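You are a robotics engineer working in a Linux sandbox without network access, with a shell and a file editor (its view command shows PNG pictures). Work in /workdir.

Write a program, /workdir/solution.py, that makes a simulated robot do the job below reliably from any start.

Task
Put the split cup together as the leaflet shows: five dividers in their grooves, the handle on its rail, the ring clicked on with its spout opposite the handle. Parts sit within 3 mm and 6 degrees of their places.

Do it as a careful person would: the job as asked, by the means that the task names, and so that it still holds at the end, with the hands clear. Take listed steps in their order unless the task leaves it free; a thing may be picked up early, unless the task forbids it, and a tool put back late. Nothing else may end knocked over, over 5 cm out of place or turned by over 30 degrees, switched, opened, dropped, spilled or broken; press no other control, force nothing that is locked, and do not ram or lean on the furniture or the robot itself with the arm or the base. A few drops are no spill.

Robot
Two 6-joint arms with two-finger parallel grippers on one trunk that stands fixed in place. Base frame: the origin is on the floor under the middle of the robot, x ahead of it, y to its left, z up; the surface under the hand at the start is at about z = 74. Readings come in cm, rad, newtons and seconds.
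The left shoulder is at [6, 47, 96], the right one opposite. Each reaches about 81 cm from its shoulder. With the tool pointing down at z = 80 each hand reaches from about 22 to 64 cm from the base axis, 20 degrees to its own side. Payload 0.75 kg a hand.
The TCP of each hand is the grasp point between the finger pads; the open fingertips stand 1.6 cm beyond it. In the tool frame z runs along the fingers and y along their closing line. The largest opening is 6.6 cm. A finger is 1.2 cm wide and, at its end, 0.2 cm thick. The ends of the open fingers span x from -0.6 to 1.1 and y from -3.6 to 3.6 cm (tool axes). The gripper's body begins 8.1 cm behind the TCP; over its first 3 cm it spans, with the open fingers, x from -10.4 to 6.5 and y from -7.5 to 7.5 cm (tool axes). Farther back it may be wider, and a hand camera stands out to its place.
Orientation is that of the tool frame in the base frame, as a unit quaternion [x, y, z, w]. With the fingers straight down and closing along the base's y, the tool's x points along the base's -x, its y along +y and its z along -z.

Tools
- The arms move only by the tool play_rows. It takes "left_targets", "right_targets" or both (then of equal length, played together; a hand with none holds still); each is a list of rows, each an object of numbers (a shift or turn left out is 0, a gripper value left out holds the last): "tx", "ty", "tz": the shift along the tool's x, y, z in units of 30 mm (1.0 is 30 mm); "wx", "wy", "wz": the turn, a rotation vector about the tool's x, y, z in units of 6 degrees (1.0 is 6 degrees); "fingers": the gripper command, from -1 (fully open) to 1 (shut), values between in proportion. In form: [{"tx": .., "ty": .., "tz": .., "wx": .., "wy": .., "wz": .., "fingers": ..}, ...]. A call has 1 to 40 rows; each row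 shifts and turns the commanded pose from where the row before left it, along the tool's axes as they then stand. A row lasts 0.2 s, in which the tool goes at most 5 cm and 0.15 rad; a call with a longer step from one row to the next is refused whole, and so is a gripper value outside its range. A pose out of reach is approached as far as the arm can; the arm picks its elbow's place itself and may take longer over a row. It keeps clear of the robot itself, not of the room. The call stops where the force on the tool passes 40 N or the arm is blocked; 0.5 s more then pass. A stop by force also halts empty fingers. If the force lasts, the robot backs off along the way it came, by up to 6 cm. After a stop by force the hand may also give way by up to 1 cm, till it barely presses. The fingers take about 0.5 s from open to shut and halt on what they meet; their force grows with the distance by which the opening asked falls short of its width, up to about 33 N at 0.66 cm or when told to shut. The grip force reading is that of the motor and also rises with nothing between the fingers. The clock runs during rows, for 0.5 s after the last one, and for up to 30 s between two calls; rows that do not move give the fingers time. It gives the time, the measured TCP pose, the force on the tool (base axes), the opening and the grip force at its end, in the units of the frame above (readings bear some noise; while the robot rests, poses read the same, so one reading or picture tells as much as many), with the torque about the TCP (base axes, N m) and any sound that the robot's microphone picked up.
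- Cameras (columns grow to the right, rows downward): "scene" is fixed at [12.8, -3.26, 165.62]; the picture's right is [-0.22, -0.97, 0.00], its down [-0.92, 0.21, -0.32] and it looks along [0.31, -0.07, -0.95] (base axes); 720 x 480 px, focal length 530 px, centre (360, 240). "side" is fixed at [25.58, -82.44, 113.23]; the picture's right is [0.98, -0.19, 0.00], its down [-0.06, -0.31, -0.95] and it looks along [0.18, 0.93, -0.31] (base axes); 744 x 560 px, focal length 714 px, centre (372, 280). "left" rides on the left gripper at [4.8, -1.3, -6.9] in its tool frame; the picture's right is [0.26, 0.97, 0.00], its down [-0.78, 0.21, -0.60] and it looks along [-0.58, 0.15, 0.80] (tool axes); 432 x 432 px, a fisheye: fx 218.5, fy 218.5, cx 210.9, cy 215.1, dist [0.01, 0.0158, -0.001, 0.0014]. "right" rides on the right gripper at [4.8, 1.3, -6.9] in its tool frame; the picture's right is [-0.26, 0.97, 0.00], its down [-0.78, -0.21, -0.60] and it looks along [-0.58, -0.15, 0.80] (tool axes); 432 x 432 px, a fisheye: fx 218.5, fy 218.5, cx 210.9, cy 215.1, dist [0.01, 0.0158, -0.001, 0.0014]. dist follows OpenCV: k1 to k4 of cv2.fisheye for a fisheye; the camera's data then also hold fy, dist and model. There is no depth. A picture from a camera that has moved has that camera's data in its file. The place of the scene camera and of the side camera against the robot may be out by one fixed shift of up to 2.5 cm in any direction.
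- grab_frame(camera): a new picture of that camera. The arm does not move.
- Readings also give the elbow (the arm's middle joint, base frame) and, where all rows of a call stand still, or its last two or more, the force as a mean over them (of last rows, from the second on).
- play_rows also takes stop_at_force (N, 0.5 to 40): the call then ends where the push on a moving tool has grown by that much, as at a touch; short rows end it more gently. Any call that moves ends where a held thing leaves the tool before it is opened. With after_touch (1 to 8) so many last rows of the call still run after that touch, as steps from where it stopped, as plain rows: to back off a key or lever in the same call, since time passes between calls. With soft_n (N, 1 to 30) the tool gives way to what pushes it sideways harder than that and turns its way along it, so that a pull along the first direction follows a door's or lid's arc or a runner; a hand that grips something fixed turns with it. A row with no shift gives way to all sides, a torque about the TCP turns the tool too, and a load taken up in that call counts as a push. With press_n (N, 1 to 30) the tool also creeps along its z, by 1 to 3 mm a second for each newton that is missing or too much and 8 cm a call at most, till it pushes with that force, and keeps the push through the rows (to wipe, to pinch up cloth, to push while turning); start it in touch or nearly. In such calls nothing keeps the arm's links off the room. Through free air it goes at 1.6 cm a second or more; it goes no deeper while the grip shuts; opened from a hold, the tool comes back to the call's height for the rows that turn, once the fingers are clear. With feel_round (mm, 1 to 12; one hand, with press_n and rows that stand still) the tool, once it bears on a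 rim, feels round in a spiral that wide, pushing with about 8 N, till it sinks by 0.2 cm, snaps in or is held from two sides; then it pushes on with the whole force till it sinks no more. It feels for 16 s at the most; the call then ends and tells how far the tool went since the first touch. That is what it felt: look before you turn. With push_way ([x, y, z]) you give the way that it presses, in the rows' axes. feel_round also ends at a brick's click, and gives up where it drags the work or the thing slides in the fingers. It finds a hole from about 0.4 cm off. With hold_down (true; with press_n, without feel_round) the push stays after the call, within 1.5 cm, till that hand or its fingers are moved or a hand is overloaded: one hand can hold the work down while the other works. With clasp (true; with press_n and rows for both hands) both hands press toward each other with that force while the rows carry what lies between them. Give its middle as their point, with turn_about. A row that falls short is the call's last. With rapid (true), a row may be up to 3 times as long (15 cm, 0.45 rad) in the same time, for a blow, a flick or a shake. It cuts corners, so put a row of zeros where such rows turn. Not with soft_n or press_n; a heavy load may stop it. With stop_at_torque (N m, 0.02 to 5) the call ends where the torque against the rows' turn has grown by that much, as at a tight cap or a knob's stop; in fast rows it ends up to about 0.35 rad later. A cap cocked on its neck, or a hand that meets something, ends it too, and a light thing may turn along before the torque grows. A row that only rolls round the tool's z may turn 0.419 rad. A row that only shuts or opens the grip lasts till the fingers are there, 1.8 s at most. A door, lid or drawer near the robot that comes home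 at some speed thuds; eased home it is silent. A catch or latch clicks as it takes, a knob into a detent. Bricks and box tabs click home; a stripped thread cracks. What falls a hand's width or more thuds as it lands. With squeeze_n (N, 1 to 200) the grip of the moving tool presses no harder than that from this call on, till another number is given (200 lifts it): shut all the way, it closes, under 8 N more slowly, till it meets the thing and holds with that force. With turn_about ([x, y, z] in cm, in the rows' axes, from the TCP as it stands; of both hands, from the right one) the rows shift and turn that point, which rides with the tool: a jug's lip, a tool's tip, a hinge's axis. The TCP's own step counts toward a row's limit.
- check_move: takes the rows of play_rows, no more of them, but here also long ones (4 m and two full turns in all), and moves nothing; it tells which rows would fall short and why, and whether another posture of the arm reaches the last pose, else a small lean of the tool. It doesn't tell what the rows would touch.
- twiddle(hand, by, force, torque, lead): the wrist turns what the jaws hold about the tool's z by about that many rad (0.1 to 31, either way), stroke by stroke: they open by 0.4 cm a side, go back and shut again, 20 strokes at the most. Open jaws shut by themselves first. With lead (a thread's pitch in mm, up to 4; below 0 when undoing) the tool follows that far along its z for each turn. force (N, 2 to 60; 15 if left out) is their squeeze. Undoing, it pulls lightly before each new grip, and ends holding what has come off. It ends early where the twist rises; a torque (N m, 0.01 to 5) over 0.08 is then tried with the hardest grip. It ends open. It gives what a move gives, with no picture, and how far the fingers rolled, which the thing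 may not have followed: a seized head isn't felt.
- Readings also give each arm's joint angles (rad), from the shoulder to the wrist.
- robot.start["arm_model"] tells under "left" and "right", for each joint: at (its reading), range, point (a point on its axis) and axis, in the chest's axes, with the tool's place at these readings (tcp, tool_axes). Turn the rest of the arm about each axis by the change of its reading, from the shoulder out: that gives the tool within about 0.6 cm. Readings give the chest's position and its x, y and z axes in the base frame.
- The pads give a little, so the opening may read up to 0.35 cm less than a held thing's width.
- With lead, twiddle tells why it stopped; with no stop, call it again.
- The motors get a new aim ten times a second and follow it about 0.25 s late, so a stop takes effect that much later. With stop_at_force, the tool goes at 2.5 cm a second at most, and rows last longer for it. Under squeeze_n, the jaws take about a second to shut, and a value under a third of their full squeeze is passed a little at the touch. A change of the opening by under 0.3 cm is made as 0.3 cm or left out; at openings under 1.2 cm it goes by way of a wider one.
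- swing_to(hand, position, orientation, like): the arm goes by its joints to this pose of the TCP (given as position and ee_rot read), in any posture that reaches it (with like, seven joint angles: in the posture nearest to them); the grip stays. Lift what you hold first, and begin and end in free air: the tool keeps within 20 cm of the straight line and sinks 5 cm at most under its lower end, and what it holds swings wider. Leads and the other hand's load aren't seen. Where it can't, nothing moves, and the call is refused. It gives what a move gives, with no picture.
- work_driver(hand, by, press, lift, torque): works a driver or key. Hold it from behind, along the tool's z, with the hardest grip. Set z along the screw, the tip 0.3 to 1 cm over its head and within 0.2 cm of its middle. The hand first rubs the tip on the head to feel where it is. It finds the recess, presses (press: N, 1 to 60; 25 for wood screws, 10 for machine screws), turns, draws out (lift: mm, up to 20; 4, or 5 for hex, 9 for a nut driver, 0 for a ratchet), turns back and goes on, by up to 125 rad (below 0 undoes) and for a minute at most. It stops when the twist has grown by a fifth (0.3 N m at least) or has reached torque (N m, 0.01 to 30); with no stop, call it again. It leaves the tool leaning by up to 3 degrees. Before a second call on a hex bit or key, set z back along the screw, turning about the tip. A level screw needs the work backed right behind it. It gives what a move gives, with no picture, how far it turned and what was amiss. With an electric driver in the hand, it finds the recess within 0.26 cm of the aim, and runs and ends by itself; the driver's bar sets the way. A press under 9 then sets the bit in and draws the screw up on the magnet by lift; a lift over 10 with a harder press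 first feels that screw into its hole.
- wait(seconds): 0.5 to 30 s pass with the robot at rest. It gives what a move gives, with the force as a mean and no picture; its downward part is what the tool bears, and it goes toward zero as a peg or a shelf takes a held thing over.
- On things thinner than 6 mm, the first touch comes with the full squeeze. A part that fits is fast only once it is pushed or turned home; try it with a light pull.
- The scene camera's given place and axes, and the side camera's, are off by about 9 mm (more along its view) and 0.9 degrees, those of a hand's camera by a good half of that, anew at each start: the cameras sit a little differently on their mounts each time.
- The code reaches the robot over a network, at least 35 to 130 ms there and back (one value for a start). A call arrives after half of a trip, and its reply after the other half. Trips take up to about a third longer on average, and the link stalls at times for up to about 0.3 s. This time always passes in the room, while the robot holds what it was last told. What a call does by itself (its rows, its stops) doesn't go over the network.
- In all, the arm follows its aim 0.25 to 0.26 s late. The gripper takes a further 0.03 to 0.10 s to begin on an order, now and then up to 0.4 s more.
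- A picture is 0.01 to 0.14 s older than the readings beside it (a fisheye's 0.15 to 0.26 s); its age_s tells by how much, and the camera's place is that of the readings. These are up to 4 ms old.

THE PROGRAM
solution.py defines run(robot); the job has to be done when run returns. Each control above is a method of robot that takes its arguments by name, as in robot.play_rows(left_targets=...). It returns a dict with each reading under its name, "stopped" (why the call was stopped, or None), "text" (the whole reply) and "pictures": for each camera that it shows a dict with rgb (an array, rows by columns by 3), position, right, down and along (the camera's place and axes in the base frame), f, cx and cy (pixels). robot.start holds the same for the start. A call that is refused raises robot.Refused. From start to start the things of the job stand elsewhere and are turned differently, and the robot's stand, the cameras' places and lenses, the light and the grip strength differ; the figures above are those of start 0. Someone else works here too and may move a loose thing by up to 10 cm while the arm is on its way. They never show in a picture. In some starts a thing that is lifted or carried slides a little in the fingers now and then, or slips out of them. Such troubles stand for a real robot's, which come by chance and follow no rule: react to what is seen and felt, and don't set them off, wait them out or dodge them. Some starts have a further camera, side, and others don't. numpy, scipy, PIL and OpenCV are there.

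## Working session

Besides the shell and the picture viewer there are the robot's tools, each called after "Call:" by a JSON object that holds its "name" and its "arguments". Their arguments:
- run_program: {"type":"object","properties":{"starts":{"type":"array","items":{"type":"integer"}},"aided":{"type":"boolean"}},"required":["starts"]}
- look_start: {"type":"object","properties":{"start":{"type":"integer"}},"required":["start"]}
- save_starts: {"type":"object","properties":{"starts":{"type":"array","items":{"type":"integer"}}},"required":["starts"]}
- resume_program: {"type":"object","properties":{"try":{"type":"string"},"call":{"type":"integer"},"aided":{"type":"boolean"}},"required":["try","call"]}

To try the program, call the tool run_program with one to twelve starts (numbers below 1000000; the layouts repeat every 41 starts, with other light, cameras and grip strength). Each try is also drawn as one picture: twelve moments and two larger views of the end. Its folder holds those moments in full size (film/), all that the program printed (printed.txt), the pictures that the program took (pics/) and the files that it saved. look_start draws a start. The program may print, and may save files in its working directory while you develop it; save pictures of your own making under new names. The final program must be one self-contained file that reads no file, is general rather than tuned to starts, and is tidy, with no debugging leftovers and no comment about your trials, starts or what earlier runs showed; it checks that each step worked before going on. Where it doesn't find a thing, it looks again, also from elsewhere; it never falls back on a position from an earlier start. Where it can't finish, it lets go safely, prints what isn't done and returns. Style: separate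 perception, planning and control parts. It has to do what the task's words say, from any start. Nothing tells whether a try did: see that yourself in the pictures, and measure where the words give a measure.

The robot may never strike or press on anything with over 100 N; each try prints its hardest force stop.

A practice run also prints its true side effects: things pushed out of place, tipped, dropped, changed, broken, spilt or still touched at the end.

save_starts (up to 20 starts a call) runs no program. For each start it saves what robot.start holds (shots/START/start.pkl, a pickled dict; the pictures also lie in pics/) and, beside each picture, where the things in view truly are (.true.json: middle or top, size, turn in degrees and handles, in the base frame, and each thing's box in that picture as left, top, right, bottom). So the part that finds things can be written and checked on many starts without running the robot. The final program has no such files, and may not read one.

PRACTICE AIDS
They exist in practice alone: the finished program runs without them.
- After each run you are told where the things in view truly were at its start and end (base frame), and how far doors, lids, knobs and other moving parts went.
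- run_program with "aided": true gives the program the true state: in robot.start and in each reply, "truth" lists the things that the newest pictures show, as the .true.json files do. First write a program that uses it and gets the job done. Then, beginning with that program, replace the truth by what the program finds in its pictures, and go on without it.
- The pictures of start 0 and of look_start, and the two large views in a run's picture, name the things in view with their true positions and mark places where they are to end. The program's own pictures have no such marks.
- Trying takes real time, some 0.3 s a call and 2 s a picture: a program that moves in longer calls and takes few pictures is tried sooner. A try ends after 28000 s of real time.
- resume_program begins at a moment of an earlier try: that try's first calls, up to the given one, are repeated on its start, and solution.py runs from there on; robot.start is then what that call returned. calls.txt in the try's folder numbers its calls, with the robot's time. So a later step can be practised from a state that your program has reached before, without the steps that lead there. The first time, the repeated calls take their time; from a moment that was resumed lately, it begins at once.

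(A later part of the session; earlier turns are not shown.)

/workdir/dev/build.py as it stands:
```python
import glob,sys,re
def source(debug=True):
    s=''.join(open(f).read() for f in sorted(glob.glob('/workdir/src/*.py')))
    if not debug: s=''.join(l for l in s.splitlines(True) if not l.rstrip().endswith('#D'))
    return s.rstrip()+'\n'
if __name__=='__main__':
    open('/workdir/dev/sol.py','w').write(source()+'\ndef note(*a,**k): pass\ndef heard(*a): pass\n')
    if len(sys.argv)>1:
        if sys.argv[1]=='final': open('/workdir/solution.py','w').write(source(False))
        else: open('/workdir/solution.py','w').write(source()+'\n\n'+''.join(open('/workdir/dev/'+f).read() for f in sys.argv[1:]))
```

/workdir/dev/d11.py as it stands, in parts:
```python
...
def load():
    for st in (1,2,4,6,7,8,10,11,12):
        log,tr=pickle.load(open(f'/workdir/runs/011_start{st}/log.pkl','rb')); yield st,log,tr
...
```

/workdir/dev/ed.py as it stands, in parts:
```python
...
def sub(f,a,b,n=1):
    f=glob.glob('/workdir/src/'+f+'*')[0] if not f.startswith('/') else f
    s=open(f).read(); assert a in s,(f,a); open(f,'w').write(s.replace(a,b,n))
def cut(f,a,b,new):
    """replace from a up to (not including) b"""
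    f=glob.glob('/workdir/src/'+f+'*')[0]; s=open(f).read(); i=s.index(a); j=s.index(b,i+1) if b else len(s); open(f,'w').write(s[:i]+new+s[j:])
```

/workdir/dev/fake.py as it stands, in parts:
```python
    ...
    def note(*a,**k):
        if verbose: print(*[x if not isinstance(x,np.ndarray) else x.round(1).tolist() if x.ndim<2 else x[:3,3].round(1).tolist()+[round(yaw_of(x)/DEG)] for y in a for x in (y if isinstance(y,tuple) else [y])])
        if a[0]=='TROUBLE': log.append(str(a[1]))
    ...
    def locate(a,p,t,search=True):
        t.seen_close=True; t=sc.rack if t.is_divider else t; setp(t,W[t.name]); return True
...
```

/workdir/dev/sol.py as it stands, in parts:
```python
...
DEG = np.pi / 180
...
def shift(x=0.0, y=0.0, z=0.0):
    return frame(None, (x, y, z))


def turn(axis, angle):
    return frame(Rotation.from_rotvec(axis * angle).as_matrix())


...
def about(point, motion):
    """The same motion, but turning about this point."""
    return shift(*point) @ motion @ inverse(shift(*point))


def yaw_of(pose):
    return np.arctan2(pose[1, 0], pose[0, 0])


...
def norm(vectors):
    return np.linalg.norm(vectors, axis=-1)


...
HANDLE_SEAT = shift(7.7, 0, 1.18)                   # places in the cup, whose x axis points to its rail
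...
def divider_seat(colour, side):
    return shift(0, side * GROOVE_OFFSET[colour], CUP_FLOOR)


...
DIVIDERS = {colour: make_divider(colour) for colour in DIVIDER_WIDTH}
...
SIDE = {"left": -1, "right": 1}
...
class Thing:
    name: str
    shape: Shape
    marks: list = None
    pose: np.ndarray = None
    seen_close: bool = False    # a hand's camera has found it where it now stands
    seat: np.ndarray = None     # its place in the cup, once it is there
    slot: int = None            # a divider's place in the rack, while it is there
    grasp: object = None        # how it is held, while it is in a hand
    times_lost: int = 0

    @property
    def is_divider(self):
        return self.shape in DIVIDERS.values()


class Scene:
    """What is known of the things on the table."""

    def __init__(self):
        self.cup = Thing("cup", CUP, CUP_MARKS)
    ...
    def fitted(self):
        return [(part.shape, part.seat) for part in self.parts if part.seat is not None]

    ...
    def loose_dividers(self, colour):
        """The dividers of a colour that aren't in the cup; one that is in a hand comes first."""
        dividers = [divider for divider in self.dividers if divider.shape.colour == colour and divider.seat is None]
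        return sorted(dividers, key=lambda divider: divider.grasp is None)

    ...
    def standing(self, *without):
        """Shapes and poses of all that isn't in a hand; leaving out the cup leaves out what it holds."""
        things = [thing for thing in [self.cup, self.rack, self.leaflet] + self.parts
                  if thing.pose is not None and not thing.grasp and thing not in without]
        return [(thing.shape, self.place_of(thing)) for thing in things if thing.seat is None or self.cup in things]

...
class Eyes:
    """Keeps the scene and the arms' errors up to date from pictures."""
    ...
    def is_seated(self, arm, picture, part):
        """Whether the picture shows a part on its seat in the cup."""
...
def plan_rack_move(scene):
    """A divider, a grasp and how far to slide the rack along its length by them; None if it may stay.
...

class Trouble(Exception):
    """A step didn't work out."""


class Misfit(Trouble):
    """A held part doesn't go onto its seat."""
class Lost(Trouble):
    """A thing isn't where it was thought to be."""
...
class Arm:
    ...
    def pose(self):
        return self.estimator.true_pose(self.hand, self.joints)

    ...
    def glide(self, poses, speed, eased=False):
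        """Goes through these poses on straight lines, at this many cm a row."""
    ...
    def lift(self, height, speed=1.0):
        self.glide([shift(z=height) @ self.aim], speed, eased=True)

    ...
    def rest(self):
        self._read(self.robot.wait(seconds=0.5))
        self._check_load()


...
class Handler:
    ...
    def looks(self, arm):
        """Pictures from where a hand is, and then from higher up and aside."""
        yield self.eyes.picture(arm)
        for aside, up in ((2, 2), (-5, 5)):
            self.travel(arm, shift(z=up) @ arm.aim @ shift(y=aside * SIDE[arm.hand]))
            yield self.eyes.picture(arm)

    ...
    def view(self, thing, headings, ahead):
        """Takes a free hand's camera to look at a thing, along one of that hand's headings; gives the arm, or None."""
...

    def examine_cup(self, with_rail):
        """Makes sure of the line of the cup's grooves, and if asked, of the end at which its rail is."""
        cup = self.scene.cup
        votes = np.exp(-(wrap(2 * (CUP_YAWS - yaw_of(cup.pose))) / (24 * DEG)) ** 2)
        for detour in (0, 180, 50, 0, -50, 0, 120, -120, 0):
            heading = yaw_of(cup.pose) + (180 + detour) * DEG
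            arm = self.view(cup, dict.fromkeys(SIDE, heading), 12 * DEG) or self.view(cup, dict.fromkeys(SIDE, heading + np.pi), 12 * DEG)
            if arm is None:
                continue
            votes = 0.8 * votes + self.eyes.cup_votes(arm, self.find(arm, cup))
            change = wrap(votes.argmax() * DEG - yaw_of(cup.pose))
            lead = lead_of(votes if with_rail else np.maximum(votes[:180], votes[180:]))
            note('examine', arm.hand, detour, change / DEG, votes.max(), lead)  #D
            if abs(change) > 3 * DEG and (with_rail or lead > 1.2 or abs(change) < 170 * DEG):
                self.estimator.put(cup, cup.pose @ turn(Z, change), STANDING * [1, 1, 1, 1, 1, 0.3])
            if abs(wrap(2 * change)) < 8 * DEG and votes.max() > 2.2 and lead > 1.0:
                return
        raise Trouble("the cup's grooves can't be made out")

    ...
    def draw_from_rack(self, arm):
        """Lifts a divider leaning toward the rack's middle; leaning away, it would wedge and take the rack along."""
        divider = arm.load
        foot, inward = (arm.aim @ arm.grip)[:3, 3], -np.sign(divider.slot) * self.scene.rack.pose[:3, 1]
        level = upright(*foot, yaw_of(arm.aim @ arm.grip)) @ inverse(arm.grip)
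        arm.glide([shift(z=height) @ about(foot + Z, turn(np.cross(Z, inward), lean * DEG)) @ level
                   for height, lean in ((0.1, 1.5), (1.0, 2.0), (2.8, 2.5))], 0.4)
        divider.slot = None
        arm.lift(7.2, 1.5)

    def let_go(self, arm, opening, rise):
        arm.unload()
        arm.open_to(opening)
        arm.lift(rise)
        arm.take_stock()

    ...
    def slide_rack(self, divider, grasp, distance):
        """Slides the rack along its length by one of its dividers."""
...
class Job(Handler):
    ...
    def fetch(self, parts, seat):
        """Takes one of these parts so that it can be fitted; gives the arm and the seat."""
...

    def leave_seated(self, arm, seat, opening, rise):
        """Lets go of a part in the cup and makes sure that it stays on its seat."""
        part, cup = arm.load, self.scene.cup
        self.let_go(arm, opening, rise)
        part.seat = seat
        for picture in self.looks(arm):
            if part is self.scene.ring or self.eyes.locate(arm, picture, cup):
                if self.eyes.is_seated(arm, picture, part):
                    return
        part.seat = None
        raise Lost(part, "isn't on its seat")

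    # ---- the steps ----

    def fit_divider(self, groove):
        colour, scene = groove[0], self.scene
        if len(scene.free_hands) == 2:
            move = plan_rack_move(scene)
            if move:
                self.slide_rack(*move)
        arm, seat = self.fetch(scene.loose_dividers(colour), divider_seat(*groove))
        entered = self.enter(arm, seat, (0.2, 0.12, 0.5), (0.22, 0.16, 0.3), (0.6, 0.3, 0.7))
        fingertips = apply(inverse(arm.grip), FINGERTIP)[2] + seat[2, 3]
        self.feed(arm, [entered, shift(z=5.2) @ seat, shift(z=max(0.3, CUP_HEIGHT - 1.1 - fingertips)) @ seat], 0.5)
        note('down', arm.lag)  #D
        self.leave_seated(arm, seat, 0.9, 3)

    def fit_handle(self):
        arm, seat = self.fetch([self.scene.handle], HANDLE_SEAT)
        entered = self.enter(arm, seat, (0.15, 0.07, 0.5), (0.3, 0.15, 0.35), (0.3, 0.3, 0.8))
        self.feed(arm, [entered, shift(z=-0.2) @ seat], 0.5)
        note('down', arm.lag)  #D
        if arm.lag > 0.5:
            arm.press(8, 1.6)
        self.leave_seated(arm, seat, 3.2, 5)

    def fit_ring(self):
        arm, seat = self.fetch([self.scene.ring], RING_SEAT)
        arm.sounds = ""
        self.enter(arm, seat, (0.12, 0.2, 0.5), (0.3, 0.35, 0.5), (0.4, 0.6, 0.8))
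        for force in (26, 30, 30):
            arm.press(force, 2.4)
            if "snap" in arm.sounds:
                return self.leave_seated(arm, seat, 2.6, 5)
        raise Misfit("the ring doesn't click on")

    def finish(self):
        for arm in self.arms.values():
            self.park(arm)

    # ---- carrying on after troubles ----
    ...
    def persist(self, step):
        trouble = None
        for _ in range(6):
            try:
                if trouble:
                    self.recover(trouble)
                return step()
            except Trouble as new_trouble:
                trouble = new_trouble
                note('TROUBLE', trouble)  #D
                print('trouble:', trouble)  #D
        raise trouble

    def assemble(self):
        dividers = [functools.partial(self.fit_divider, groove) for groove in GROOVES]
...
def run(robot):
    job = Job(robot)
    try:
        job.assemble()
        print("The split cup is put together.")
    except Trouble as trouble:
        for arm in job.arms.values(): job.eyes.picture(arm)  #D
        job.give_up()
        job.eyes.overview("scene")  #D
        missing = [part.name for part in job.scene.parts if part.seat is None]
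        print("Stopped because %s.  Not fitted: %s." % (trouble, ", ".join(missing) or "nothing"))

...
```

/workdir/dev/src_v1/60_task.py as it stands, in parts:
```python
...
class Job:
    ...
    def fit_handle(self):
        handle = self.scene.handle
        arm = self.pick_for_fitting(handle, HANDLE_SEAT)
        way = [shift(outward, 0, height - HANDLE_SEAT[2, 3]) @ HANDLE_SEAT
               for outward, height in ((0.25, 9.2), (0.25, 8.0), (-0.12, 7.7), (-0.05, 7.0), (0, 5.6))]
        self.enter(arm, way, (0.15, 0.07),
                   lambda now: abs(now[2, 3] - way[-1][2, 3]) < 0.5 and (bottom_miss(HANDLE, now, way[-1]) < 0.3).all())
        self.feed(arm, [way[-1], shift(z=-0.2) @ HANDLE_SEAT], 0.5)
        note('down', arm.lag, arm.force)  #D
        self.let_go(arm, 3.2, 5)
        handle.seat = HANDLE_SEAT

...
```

View /workdir/runs/023_start14/film.png

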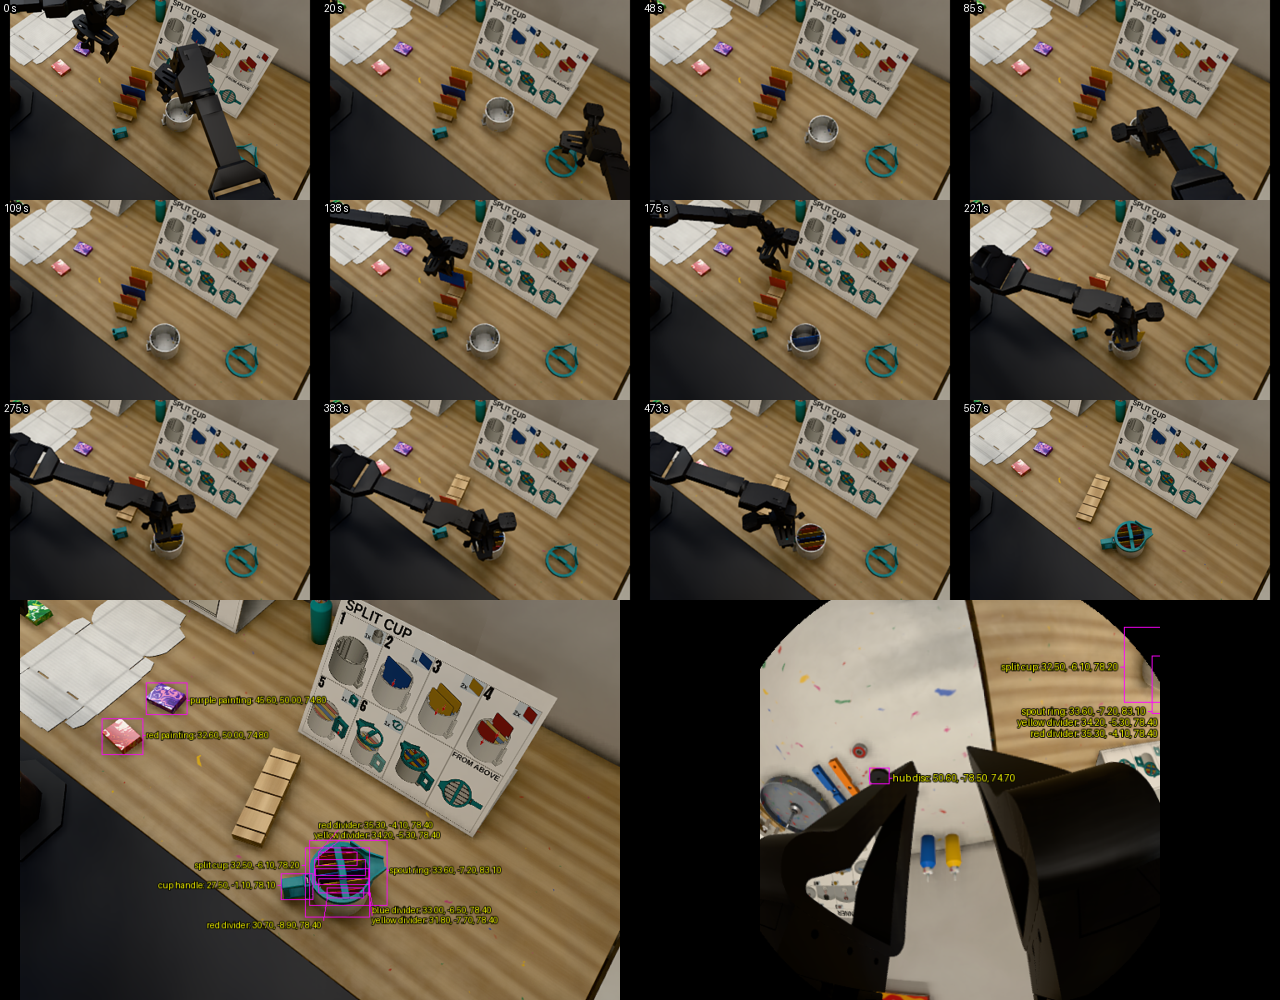

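```bash
cd /workdir; sed -n 60,147p src/30_kinematics.py; cat src/40_planning.py
```

```text
class Estimator:
    """A Kalman filter over the reading errors of both arms and the poses of the things."""

    ERROR_SPREAD = np.array([0.025, 0.03, 0.03, 0.06, 0.06, 0.06, 0.015, 0.02, 0.02, 0.02])
    FIT_FLOOR = np.array([0.03, 0.03, 0.03, 0.006, 0.006, 0.004])

    def __init__(self, things):
        self.errors = {hand: np.zeros(10) for hand in SIDE}
        self.mounts = {hand: nominal_mount(hand) for hand in SIDE}
        self.last_joints = {}
        sizes = [(hand, 10) for hand in SIDE] + [(thing, 6) for thing in things]
        ends = np.cumsum([size for _, size in sizes])
        self.slots = {key: np.arange(end - size, end) for (key, size), end in zip(sizes, ends)}
        self.things = things
        self.covariance = np.diag(np.r_[self.ERROR_SPREAD, self.ERROR_SPREAD, np.ones(6 * len(things))] ** 2)

    def true_pose(self, hand, joints, errors=None):
        """Where the tool truly is at these readings."""
        return tool_pose(hand, joints + reading_error(hand, joints, self.errors[hand] if errors is None else errors))

    def readings_for(self, hand, pose):
        """The joint readings at which the tool truly has this pose."""
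        joints = wanted = joints_for(hand, pose)
        for _ in range(3):
            joints = wanted - reading_error(hand, joints, self.errors[hand])
        return joints.clip(JOINT_LOW + 0.02, JOINT_HIGH - 0.02)

    def put(self, thing, pose, spread):
        """Forgets what was known of a thing's pose."""
        slot = self.slots[thing]
        thing.pose = pose
        self.covariance[slot, :] = self.covariance[:, slot] = 0
        self.covariance[slot, slot] = np.square(spread)

    def loosen(self, thing, distance, angle):
        """Allows for the thing having slid on the table."""
        slot = self.slots[thing]
        self.covariance[slot, slot] += np.square([distance, distance, 0, 0, 0, angle])

    def moved_to(self, hand, joints):
        """What the model leaves out grows with the way that the arm has come."""
        way = np.abs(joints - self.last_joints.get(hand, joints))
        slot = self.slots[hand][:6]
        self.covariance[slot, slot] += (0.0002 + np.array([1, 1, 1, 2, 2, 2]) * 0.002 * min(norm(way), 1.5)) ** 2
        self.last_joints[hand] = joints

    def _linearised(self, hand, joints, thing):
        """The thing's pivot as the camera should see it, and how that varies with the state."""
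        def seen(errors):
            return inverse(self.true_pose(hand, joints, errors) @ self.mounts[hand]) @ thing.pose @ shift(*thing.shape.pivot)

        expected, slope = seen(self.errors[hand]), np.zeros((6, len(self.covariance)))
        slope[:, self.slots[thing]] = np.eye(6)
        for column, change in zip(self.slots[hand], 1e-5 * np.eye(10)):
            slope[:, column] = to_twist(inverse(expected) @ seen(self.errors[hand] + change)) / 1e-5
        return expected, slope

    def doubt(self, hand, joints, thing):
        """Standard deviations of the thing's pose relative to the hand."""
        slope = self._linearised(hand, joints, thing)[1]
        return np.sqrt(np.diag(slope @ self.covariance @ slope.T))

    def observe(self, hand, joints, thing, found):
        """Takes in a fit from the hand's camera."""
        noise = np.linalg.inv(found.information + 1e-4 * np.eye(6)) + np.diag(self.FIT_FLOOR ** 2)
        taken = np.zeros(len(self.covariance))
        for attempt in range(4):
            expected, slope = self._linearised(hand, joints, thing)
            surprise = to_twist(inverse(expected) @ found.pose @ shift(*thing.shape.pivot)) + slope @ taken
            spread = slope @ self.covariance @ slope.T + noise
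            if attempt == 0 and surprise @ np.linalg.solve(spread, surprise) > 40:
                self.loosen(thing, norm(surprise[:2]), abs(surprise[5]))
                continue
            gain = self.covariance @ slope.T @ np.linalg.inv(spread)
            self._correct(gain @ surprise - taken)
            taken = gain @ surprise
        self.covariance -= gain @ spread @ gain.T

    def _correct(self, step):
        for hand in SIDE:
            self.errors[hand] += step[self.slots[hand]]
        for thing in self.things:
            if thing.pose is not None:
                thing.pose = thing.pose @ about(thing.shape.pivot, from_twist(step[self.slots[thing]]))


# ======================================================================================
# Planning
# ======================================================================================

SAFE_HEIGHT = TABLE + 10.5      # above all the parts
CARRY_HEIGHT = 3.5              # at which things are carried over the free table
DETOUR_COST = 8.0               # of having to move a part before it can be fitted


def tool_at(position, heading, pitch=0.0):
    """The tool pointing down, its camera behind it; a negative pitch tips the fingers forward."""
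    return upright(*position, heading) @ POINTING_DOWN @ turn(Y, pitch)


def parking(hand):
    return tool_at((30, -58 * SIDE[hand], 106), 0, -10 * DEG)


def bearing(hand, spot):
    offset = spot[:2] - shoulder(hand)[:2]
    return np.arctan2(offset[1], offset[0])


def within_reach(joints):
    return (joints[..., 2] > 0.5) & (joints[..., 4] > 0.25) \
        & ((joints > JOINT_LOW + 0.15) & (joints < JOINT_HIGH - 0.15)).all(-1)


def effort(hand, poses):
    """How awkward tool poses are for an arm; infinite if out of reach."""
    joints = joints_for(hand, poses)
    strain = (np.maximum(0, 1.1 - joints[..., 2]) / 0.6) ** 2 + (joints[..., 3] / 1.2) ** 2 \
        + (np.maximum(0, 0.6 - joints[..., 4]) / 0.35) ** 2 + (joints[..., 5] / 2.5) ** 2
    return np.where(within_reach(joints), strain, np.inf)


def clearance(points, obstacles):
    """How far each point is from the nearest obstacle."""
    distances = [shape.hull.distance(apply(inverse(pose), points)) for shape, pose in obstacles]
    return np.min(distances + [np.full(points.shape[:-1], 99.0)], axis=0)


def swept_points(gap, load=None, grip=None):
    """Points on the hand and on what it holds, in the tool's frame."""
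    points = hand_points(round(min(gap, MAX_GAP), 1))
    if load is None:
        return points
    return np.vstack([points, apply(grip, load.shape.points[::4]), apply(grip, load.shape.corners)])


# ---- routes ----

def straight(start, end):
    twist = to_twist(inverse(start) @ end)
    count = int(max(norm(twist[:3]) / 2, norm(twist[3:]) / 0.1)) + 1
    return [between(start, end, step / count) for step in range(1, count + 1)]


def swing(hand, start, end):
    """The way on which all joints turn evenly."""
    first, last = joints_for(hand, start), joints_for(hand, end)
    count = int(np.max(np.abs(last - first) / [0.04, 0.04, 0.06, 0.1, 0.1, 0.1])) + 1
    return [tool_pose(hand, joints) for joints in np.linspace(first, last, count + 1)[1:]]


def route(hand, start, goal, points, obstacles, floors=(SAFE_HEIGHT,)):
    """Tool poses from start to goal that keep the points clear: up to one of the floors, across, and down."""
    def lifted(pose, floor, back):
        pose = shift(z=max(0, floor - apply(pose, points)[:, 2].min())) @ pose
        toward = unit((shoulder(hand) - pose[:3, 3]) * [1, 1, 0])
        for retreat in range(back, 30, 2):
            if joints_for(hand, shift(*retreat * toward) @ pose)[2] > 0.45:
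                break
        return shift(*retreat * toward) @ pose

    def room(poses):
        return clearance(np.array([apply(pose, points) for pose in poses]), obstacles).min()

    def ways():
        if norm((goal - start)[:2, 3]) < 3 and norm(to_twist(inverse(start) @ goal)[3:]) < 0.8:
            yield straight(start, goal)
        for floor, back in [(floor, 0) for floor in floors] + [(floors[-1] + 3, 8), (floors[-1] + 8, 16)]:
            up, over = lifted(start, floor, back), lifted(goal, floor, back)
            yield straight(start, up) + swing(hand, up, over) + straight(over, goal)

    needed, best = min(1.5, room([start, goal]) - 0.3), (-np.inf, None)
    for poses in ways():
        joints = joints_for(hand, np.array([start] + poses))
        if np.abs(np.diff(joints, axis=0)).max() < 0.6 and np.abs(joints[1:, 3]).max() < 2.2:
            best = max(best, (room(poses), poses), key=lambda option: option[0])
            if best[0] >= needed:
                break
    return best[1] if best[0] >= min(needed, 0.3) else None


def viewpoint(hand, mount, target, heading, ahead, obstacles):
    """A tool pose from which the camera sees a point at this angle ahead of the tool's axis; or None."""
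    for pitch in np.array([-10, 0, -20, -30, -40]) * DEG:
        tool = tool_at((0, 0, 0), heading, pitch)
        camera = target - 20 * tool_at((0, 0, 0), heading, pitch - ahead)[:3, 2]
        pose = shift(*camera - apply(tool, mount[:3, 3])) @ tool
        if np.isfinite(effort(hand, pose)) and clearance(apply(pose, swept_points(MAX_GAP)), obstacles).min() > 2:
            return pose
    return None


# ---- grasps ----

@dataclass
class Grasp:
    hand: str
    pose: np.ndarray        # of the tool, in the thing's frame
    opening: float
    width: float            # of the thing between the fingers
    for_fitting: bool       # so that the camera can guide the thing into the cup
    cost: float


def entry_way(shape, tool):
    """The poses, relative to its seat, through which a part goes into the cup when the tool has this pose on it.

    At the third pose the part leans on the cup on one side only, and that side then guides the rest in.
    """
    ahead = -np.sign(tool[:2, 0])
    if shape is HANDLE:
        return [shift(outward, 0, height - HANDLE_SEAT[2, 3])
                for outward, height in ((0.25, 9.2), (0.25, 8.0), (-0.12, 7.7), (-0.05, 7.0), (0, 5.6))]
    if shape is RING:
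        return [shift(0, ahead[1] * outward, height - RING_SEAT[2, 3])
                @ about((0, ahead[1] * 5.2, 0), turn(X, -ahead[1] * lean * DEG))
                for outward, height, lean in ((0.35, 9.3, 9), (0.35, 8.1, 9), (-0.3, 8.0, 9), (-0.35, 7.9, 3.6), (-0.25, 7.6, 0))]
    width, poses = DIVIDER_WIDTH[shape.colour], []
    for outward, height, raised in ((-0.3, 9.3, 1.4), (-0.3, 7.8, 1.4), (0.2, 7.55, 1.4), (0.25, 7.1, 1.0), (0.15, 6.4, 0.4)):
        outward -= (CUP_HEIGHT - height) * raised / width * (outward > 0)       # its edge leans on the rim
        poses.append(shift(ahead[0] * outward, 0, height - CUP_FLOOR)
                     @ about((ahead[0] * width / 2, 0, 0), turn(Y, ahead[0] * raised / width)))
    return poses


def table_effort(way, poses):
    """How awkward it is to take or leave a thing at these poses."""
    return (effort(way.hand, poses @ way.pose) + effort(way.hand, shift(z=4) @ poses @ way.pose)) / 2


def seat_effort(way, shape, seats):
    """How awkward it is to fit a part at these seats."""
    above = shift(z=1) @ entry_way(shape, way.pose)[0]
    return (effort(way.hand, seats @ way.pose) + 2 * effort(way.hand, seats @ above @ way.pose)) / 3


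def grasps_of(thing, for_fitting, hands=SIDE):
    def varied(position, headings, pitches, opening, width):
        return [Grasp(hand, tool_at(position, heading * DEG, pitch * DEG), opening, width, for_fitting, abs(pitch - pitches[0]) / 20)
                for hand in hands for heading in headings for pitch in pitches]

    leans = (0, -10, 10) if for_fitting else (0, -15, -30, -42)
    if thing.shape is CUP:
        wall = (CUP_RADIUS + CUP_BORE) / 2
        return [grasp for side in BOTH for grasp in varied((0, side * wall, CUP_HEIGHT - 0.1), (0, 180), leans, 1.5, 0.25)]
    if thing.shape is HANDLE:
        leans += () if for_fitting else (-54,)
        return varied((0.55, 0, HANDLE_HEIGHT - 0.7), (0,) if for_fitting else (0, 180), leans, 4.2, 1.72) \
            + varied((0, 0, HANDLE_HEIGHT - 0.3), () if for_fitting else (90, -90), leans, MAX_GAP, 5.0)
    if thing.shape is RING:
        return varied((0, 0, 2.9), (90, -90), leans, 3.4, 1.08) \
            + varied((0, 0, 2.9), () if for_fitting else (0, 180), leans, 5.2, 3.06)
    return varied((0, 0, DIVIDER_HEIGHT - 1.0), (0, 180), (-22, -30, -38, -10), 3.0, DIVIDER_THICKNESS)


def crowding(grasp, pose, obstacles):
    """The cost of the hand's nearness to other things when it has a thing at this pose."""
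    room = clearance(apply(pose @ grasp.pose, swept_points(grasp.opening)), obstacles).min()
    return max(0, 2.5 - room) if room > 0.5 else np.inf


def ways_at(ways, pose, obstacles):
    """Those of these grasps with which a thing can be taken from, or left at, a pose."""
    return with_costs(with_costs(ways, lambda way: table_effort(way, pose)), lambda way: crowding(way, pose, obstacles))


def ways_to_take(scene, thing, for_fitting, *ignoring):
    """The grasps, with their hands and costs, by which a thing can be taken from where it is."""
    if thing.grasp:
        return [thing.grasp]
    obstacles = scene.standing(*scene.neighbours(thing), *ignoring)
    return ways_at(grasps_of(thing, for_fitting, scene.free_hands), thing.pose, obstacles)


def with_costs(ways, further_cost):
    """Those grasps that remain possible with a further cost, cheapest first."""
    ways = [replace(way, cost=way.cost + further_cost(way)) for way in ways]
    return sorted((way for way in ways if np.isfinite(way.cost)), key=lambda way: way.cost)


def cheapest(ways, further_costs):
    """The least cost over these grasps, for each of many places."""
    return functools.reduce(np.minimum, (way.cost + further_costs(way) for way in ways), np.inf)


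def equal_seats(part, seat):
    return [seat, seat @ turn(Z, np.pi)] if part.is_divider else [seat]


def ways_to_seat(scene, part, seat, ways):
    """Those of these grasps with which a part can be fitted at a seat."""
    end, obstacles = scene.cup.pose @ seat, scene.standing(part, scene.cup)
    return with_costs(ways, lambda way: seat_effort(way, part.shape, end) + crowding(way, end, obstacles))


def plan_fitting(scene, parts, seat):
    """The part, the seat and the grasp with which a place in the cup is easiest to fill; or None."""
    options = []
    for part in [part for part in parts if part.grasp] or parts:
        ways = ways_to_take(scene, part, True)
        options += [(part, turned, way) for turned in equal_seats(part, seat) for way in ways_to_seat(scene, part, turned, ways)]
    return min(options, key=lambda option: option[2].cost, default=None)


# ---- places on the table ----

def footprint(corners):
    """Points round and within the shadow that these corners cast straight down."""
    loop = corners[ConvexHull(corners[:, :2]).vertices, :2]
    loop = np.vstack([loop, loop[0]])
    run = np.r_[0, np.cumsum(norm(np.diff(loop, axis=0)))]
    rim = np.stack([np.interp(np.arange(0, run[-1], 1.4), run, column) for column in loop.T], -1)
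    return np.vstack([rim, rim[::4] / 2])


def standing_places(scene, thing, yaws):
    """Upright poses on the free table, and the cost of their nearness to other things."""
    spots = np.array(list(itertools.product(range(20, 62, 2), range(-36, 36, 2), [TABLE])), float)
    poses = np.array([turn(Z, yaw) for yaw in yaws for _ in spots])
    poses[:, :3, 3] = np.tile(spots, (len(yaws), 1))
    corners = thing.shape.corners
    if thing is scene.cup:
        corners = np.vstack([corners, apply(HANDLE_SEAT, HANDLE.corners)])
    points = footprint(corners) @ poses[:, :3, :2].transpose(0, 2, 1) + poses[:, None, :3, 3] + 0.9 * Z
    room = np.minimum(clearance(points, scene.standing(thing)), -scene.table.distance(points)).min(1)
    return poses[room > 2], 0.6 * np.maximum(0, 5 - room[room > 2]) + 4 * np.maximum(0, 2.8 - room[room > 2])


def plan_move(scene, thing, poses, costs, next_ways=None):
    """The cheapest of these places to which a thing can be carried: the place, the grasp and the cost; or None.

    next_ways: grasps of which one must be possible there afterwards.
    """
    ways, obstacles = ways_to_take(scene, thing, False), scene.standing(thing)
    order = costs + 0.7 * cheapest(ways, lambda way: table_effort(way, poses))
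    for index in np.argsort(order)[:min(100, np.isfinite(order).sum())]:
        possible = ways_at(ways, poses[index], obstacles)
        if possible and (next_ways is None or ways_at(next_ways, poses[index], obstacles)):
            return poses[index], possible[0], costs[index]
    return None


def work_left(scene, cup_poses):
    """How hard the remaining parts are to fit with the cup at each of these poses; the next one counts most."""
    total, weight = 0, 2.0
    for part, seat in scene.open_seats():
        def seating(way):
            return np.min([seat_effort(way, part.shape, cup_poses @ turned) for turned in equal_seats(part, seat)], axis=0)

        cost = cheapest(ways_to_take(scene, part, True, scene.cup), seating)
        if not part.is_divider and not part.grasp:
            movers = {way.hand for way in ways_to_take(scene, part, False, scene.cup)}
            for hand in SIDE:
                detours = 1 if hand in movers else 2
                cost = np.minimum(cost, detours * DETOUR_COST + cheapest(grasps_of(part, True, [hand]), seating))
        total, weight = total + weight * np.minimum(cost, 3 * DETOUR_COST) * (0.4 if part.is_divider else 1), 1.0
    return total


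def plan_cup_move(scene, forced):
    """A clearly better place for the cup, and the grasp that takes it there; or None."""
    poses, costs = standing_places(scene, scene.cup, np.arange(0, 360, 15) * DEG)
    if forced:
        costs += 3 * np.maximum(0, 6 - norm((poses - scene.cup.pose)[:, :2, 3]))
    plan = plan_move(scene, scene.cup, poses, costs + work_left(scene, poses))
    note('cup plan', plan and (plan[0], plan[1].hand, plan[1].cost, plan[2]), work_left(scene, scene.cup.pose))  #D
    return plan[:2] if plan and (forced or plan[2] < work_left(scene, scene.cup.pose) - 2.5) else None


def plan_part_move(scene, part, seat):
    """A place from which a part can be fitted, or else taken by the other hand, and the grasp that takes it there; or None."""
    poses, costs = standing_places(scene, part, np.arange(0, 360, 20) * DEG)
    costs += 0.02 * norm((poses - part.pose)[:, :2, 3])
    fitting = ways_to_seat(scene, part, seat, grasps_of(part, True))
    for ways in (fitting, grasps_of(part, False, {way.hand for way in fitting})):
        plan = plan_move(scene, part, poses, costs + cheapest(ways, lambda way: table_effort(way, poses)), ways)
        if plan:
            return plan[:2]
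    return None


def plan_rack_move(scene):
    """A divider, a grasp and how far to slide the rack along its length by them; None if it may stay.

    The rack is slid to bring its far end within reach, and back once that isn't needed.
    """
    racked = [divider for divider in scene.dividers if divider.slot is not None]
    if not racked:
        return None
    slides = np.arange(-12, 13)
    poses = np.array([scene.rack.pose @ shift(y=slide) for slide in slides])
    outline = np.array([apply(pose, [(x, y, 0.9) for x in (-4.8, 0, 4.8) for y in np.linspace(-10.5, 10.5, 8)]) for pose in poses])
    room = np.minimum(clearance(outline, scene.standing(scene.rack, *racked)), 2 - scene.table.distance(outline)).min(1)
    costs = 0.8 * np.maximum(0, np.abs(slides + scene.rack_slid) - 2.5) + 0.05 * np.abs(slides)
    for divider in racked:
        costs += np.minimum(20, cheapest(grasps_of(divider, True), lambda way: table_effort(way, slot_pose(poses, divider.slot))))
    for index in np.argsort(costs):
        passed = (slides * slides[index] > 0) & (np.abs(slides) <= abs(slides[index]))
        if costs[index] < costs[slides == 0] - 1.5 and room[passed].min() > min(1.5, room[slides == 0] - 0.2):
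            options = [(divider, way, slides[index]) for divider in racked
                       for way in with_costs(ways_to_take(scene, divider, True),
                                             lambda way: table_effort(way, slot_pose(poses[index], divider.slot)))]
            if options:
                return min(options, key=lambda option: option[1].cost)
    return None


def plan_set_down(scene, thing):
    """A free place near by for a thing that is in a hand; or None."""
    poses, costs = standing_places(scene, thing, yaw_of(thing.pose) + np.array([0, 30, -30, 60, -60]) * DEG)
    plan = plan_move(scene, thing, poses, costs + 0.2 * norm((poses - thing.pose)[:, :2, 3]))
    return plan and plan[0]
```

```bash
cd /workdir/dev; cat > e.py <<'EOF'
from ed import *
sub('35','''    @property
    def is_divider(self):
        return self.shape in DIVIDERS.values()
''','''    @property
    def is_divider(self):
        return self.shape in DIVIDERS.values()

    @property
    def is_astray(self):
        """Whether it is a divider that is neither in the rack, nor in a hand, nor in the cup."""
        return self.is_divider and self.slot is None and self.seat is None and not self.grasp
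''')
sub('35','''                  if thing.pose is not None and not thing.grasp and thing not in without]''',
'''                  if thing.pose is not None and not (thing.grasp or thing.is_astray or thing in without)]''')
sub('50','''class Trouble(Exception):
    """A step didn't work out."""
''','''class DeadEnd(Exception):
    """The job can't be finished."""


class Trouble(Exception):
    """A step didn't work out, but may when it is tried again."""
''')
sub('60','''    def examine_cup(self, with_rail):''','''    def views_of_cup(self, detours):
        """Takes a free hand's camera to look along the cup's grooves, turned by each of these angles; gives the arms."""
        cup = self.scene.cup
        for detour in detours:
            heading = yaw_of(cup.pose) + detour * DEG
            arm = self.view(cup, dict.fromkeys(SIDE, heading + np.pi), 12 * DEG) \\
                or self.view(cup, dict.fromkeys(SIDE, heading), 12 * DEG)
            if arm:
                yield arm

    def examine_cup(self, with_rail):''')
cut('60','''        for detour in (0, 180, 50, 0, -50, 0, 120, -120, 0):''','''            votes = 0.8 * votes''','''        for arm in self.views_of_cup((0, 180, 50, 0, -50, 0, 120, -120, 0)):
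''')
sub('60',"note('examine', arm.hand, detour, change","note('examine', arm.hand, change")
sub('60','''        divider.slot = None
        arm.lift(7.2, 1.5)
''','''        arm.lift(7.2, 1.5)
        divider.slot = None
''')
cut('60','''    def leave_seated(self''','''    # ---- the steps ----''','''    def confirm_seat(self, arm, part, seat):
        """Looks whether a part is on this seat, and if so takes it as fitted."""
        part.seat = seat
        for picture in self.looks(arm):
            if part is self.scene.ring or self.eyes.locate(arm, picture, self.scene.cup):
                if self.eyes.is_seated(arm, picture, part):
                    return True
        part.seat = None
        return False

    def leave_seated(self, arm, seat, opening, rise):
        """Lets go of a part in the cup and makes sure that it stays on its seat."""
        part = arm.load
        self.let_go(arm, opening, rise)
        if not self.confirm_seat(arm, part, seat):
            raise Lost(part, "isn't on its seat")

    def has_dropped_in(self, part, seat):
        """Looks from several sides whether a part that was lost has come to rest on its seat."""
        return any(self.confirm_seat(arm, part, seat) for arm in self.views_of_cup((0, 50)))

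''')
sub('60','''        colour, scene = groove[0], self.scene
        if len(scene.free_hands) == 2:
            move = plan_rack_move(scene)
            if move:
                self.slide_rack(*move)
        arm, seat = self.fetch(scene.loose_dividers(colour), divider_seat(*groove))
''','''        dividers, seat = self.scene.loose_dividers(groove[0]), divider_seat(*groove)
        for divider in dividers:
            if divider.is_astray:
                if self.has_dropped_in(divider, seat):
                    return
                raise DeadEnd("a %s has fallen where the fingers can't take it" % divider.name)
        move = len(self.scene.free_hands) == 2 and plan_rack_move(self.scene)
        if move:
            self.slide_rack(*move)
        arm, seat = self.fetch(dividers, seat)
''')
sub('60','''        arm, seat = self.fetch([self.scene.handle], HANDLE_SEAT)
''','''        handle = self.scene.handle
        near_cup = norm((handle.pose - self.scene.cup.pose @ HANDLE_SEAT)[:2, 3]) < 3
        if near_cup and not handle.grasp and self.has_dropped_in(handle, HANDLE_SEAT):
            return
        arm, seat = self.fetch([handle], HANDLE_SEAT)
''')
sub('60','''            if "snap" in arm.sounds:
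                return self.leave_seated(arm, seat, 2.6, 5)
        raise Misfit("the ring doesn't click on")
''','''            if "snap" in arm.sounds:
                break
        else:
            raise Misfit("the ring doesn't click on")
        self.let_go(arm, 2.6, 5)
        if not self.confirm_seat(arm, self.scene.ring, seat):
            raise DeadEnd("the ring has clicked, but isn't seen on its seat")
''')
sub('60','''        raise trouble

''','''        raise DeadEnd(trouble)

''')
sub('60','''    except Trouble as trouble:
        for arm''','''    except DeadEnd as reason:
        for arm''')
sub('60','''% (trouble, ", ".join''','''% (reason, ", ".join''')
EOF
python3 e.py; python3 build.py h_log.py; cat ed.py; timeout 300 python3 fake.py 'range(3)' '[0]' a 2>&1 | tail
```

```text
import glob
def sub(f,a,b,n=1):
    f=glob.glob('/workdir/src/'+f+'*')[0] if not f.startswith('/') else f
    s=open(f).read(); assert a in s,(f,a); open(f,'w').write(s.replace(a,b,n))
def cut(f,a,b,new):
    """replace from a up to (not including) b"""
    f=glob.glob('/workdir/src/'+f+'*')[0]; s=open(f).read(); i=s.index(a); j=s.index(b,i+1) if b else len(s); open(f,'w').write(s[:i]+new+s[j:])
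0 0 True bR0.5 yR0.5 yR0.9 rR0.5 rR0.6 hR0.6 rR0.7 [35.0, -11.0] -19 4s
1 0 True cR*0.5 bL0.3 yL0.3 rL0.4 hR0.6 rR0.4 [34.0, -2.0] -58 4s
2 0 True cL*1.7 bL1.2 yL1.4 rL1.6 rL1.5 hR2.6 rR0.1 [31.0, -10.0] -72 3s
bad 0
```

```bash
cd /workdir/dev; cat > e.py <<'EOF'
from ed import *
cut('60','''        part.seat = seat
        for picture in self.looks(arm):
            if part is''','''    def leave_seated''','''        for picture in self.looks(arm):
            part.seat = seat
            if part is self.scene.ring or self.eyes.locate(arm, picture, self.scene.cup):
                if self.eyes.is_seated(arm, picture, part):
                    return True
            part.seat = None
        return False

''')
cut('60','''        arm.glide([shift(z=height) @ about(foot + Z''','''    def let_go''','''        try:
            arm.glide([shift(z=height) @ about(foot + Z, turn(np.cross(Z, inward), lean * DEG)) @ level
                       for height, lean in ((0.1, 1.5), (1.0, 2.0), (2.8, 2.5))], 0.4)
            arm.lift(7.2, 1.5)
        finally:
            if arm.load:
                divider.slot = None

''')
EOF
python3 e.py; cat build.py
python3 - <<'EOF'
import pickle
keys={}
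for s,f in zip((0,1,2,3,4,5,6,7,8,9),('div_carry','div_enter','handle_enter','blind_scene','false_neg','ring_carry','handle_carry','div_lift','blind_fixed','cup_carry')):
    st=pickle.load(open(f'/workdir/shots/{s}/start.pkl','rb')); keys[tuple(round(v,1) for v in st['right_position'])]=f; print(s,f,list(st['pictures']))
open('h_fault.py','w').write(open('h_log.py').read()+'''
FAULTS=%r
def _slip(arm):
    note('INJECT slip',arm.load.name)
    arm.robot.play_rows(**{arm.hand+'_targets':[{'fingers':1-2*min(6.6,arm.gap+0.9)/6.6}]*5}); arm.robot.play_rows(**{arm.hand+'_targets':[{'fingers':1.0}]*3})
    arm.rest()
_run2=run
def run(robot):
    fault=min(FAULTS.items(),key=lambda kv:norm(np.array(kv[0])-robot.start['right_position']))[1]; print('fault',fault); done=[]
    def after(cls,name,when,act):
        old=getattr(cls,name)
        def new(self,*a,**k):
            r=old(self,*a,**k)
            if not done and when(self,*a): done.append(1); act(self,*a)
            return r
        setattr(cls,name,new)
    held=lambda self:[a for a in self.arms.values() if a.load][0]
    if fault=='div_carry': after(Job,'take',lambda s,t,g:t.name.startswith('yel'),lambda s,t,g:(held(s).glide([shift(0,-7,2)@held(s).aim],2),_slip(held(s))))
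    if fault=='div_enter': after(Job,'enter',lambda s,a,*r:a.load.name.startswith('yel'),lambda s,a,*r:_slip(a))
    if fault=='handle_enter': after(Job,'enter',lambda s,a,*r:a.load.name=='handle',lambda s,a,*r:_slip(a))
    if fault=='ring_carry': after(Job,'take',lambda s,t,g:t.name=='ring',lambda s,t,g:(held(s).lift(6),_slip(held(s))))
    if fault=='handle_carry': after(Job,'take',lambda s,t,g:t.name=='handle',lambda s,t,g:(held(s).lift(4),_slip(held(s))))
    if fault=='cup_carry': after(Job,'take',lambda s,t,g:t.name=='cup',lambda s,t,g:_slip(held(s)))
    if fault=='div_lift': after(Arm,'glide',lambda a,p,*r:a.load and a.load.name.startswith('yel'),lambda a,*r:_slip(a))
    if fault.startswith('blind'):
        old=Eyes.spot
        def spot(self,picture,thing):
            p=picture.pose[:3,3]
            return False if p[2]>150 or (fault=='blind_fixed' and p[1]<-70) else old(self,picture,thing)
        Eyes.spot=spot
    if fault=='false_neg':
        old2=Eyes.is_seated; cnt={}
        def is_seated(self,arm,picture,part):
            cnt[part]=cnt.get(part,0)+1
            return old2(self,arm,picture,part) and (cnt[part]>3 or part.name=='ring')
        Eyes.is_seated=is_seated
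    _run2(robot)
'''%keys)
EOF
python3 build.py h_fault.py
```

```text
import glob,sys,re
def source(debug=True):
    s=''.join(open(f).read() for f in sorted(glob.glob('/workdir/src/*.py')))
    if not debug: s=''.join(l for l in s.splitlines(True) if not l.rstrip().endswith('#D'))
    return s.rstrip()+'\n'
if __name__=='__main__':
    open('/workdir/dev/sol.py','w').write(source()+'\ndef note(*a,**k): pass\ndef heard(*a): pass\n')
    if len(sys.argv)>1:
        if sys.argv[1]=='final': open('/workdir/solution.py','w').write(source(False))
        else: open('/workdir/solution.py','w').write(source()+'\n\n'+''.join(open('/workdir/dev/'+f).read() for f in sys.argv[1:]))
0 div_carry ['scene', 'right', 'left', 'side']
1 div_enter ['scene', 'right', 'left', 'side']
2 handle_enter ['scene', 'right', 'left', 'side']
3 blind_scene ['scene', 'right', 'left', 'side']
4 false_neg ['scene', 'right', 'left', 'side']
5 ring_carry ['scene', 'right', 'left', 'side']
6 handle_carry ['scene', 'right', 'left', 'side']
7 div_lift ['scene', 'right', 'left', 'side']
8 blind_fixed ['scene', 'right', 'left', 'side']
9 cup_carry ['scene', 'right', 'left', 'side']
```

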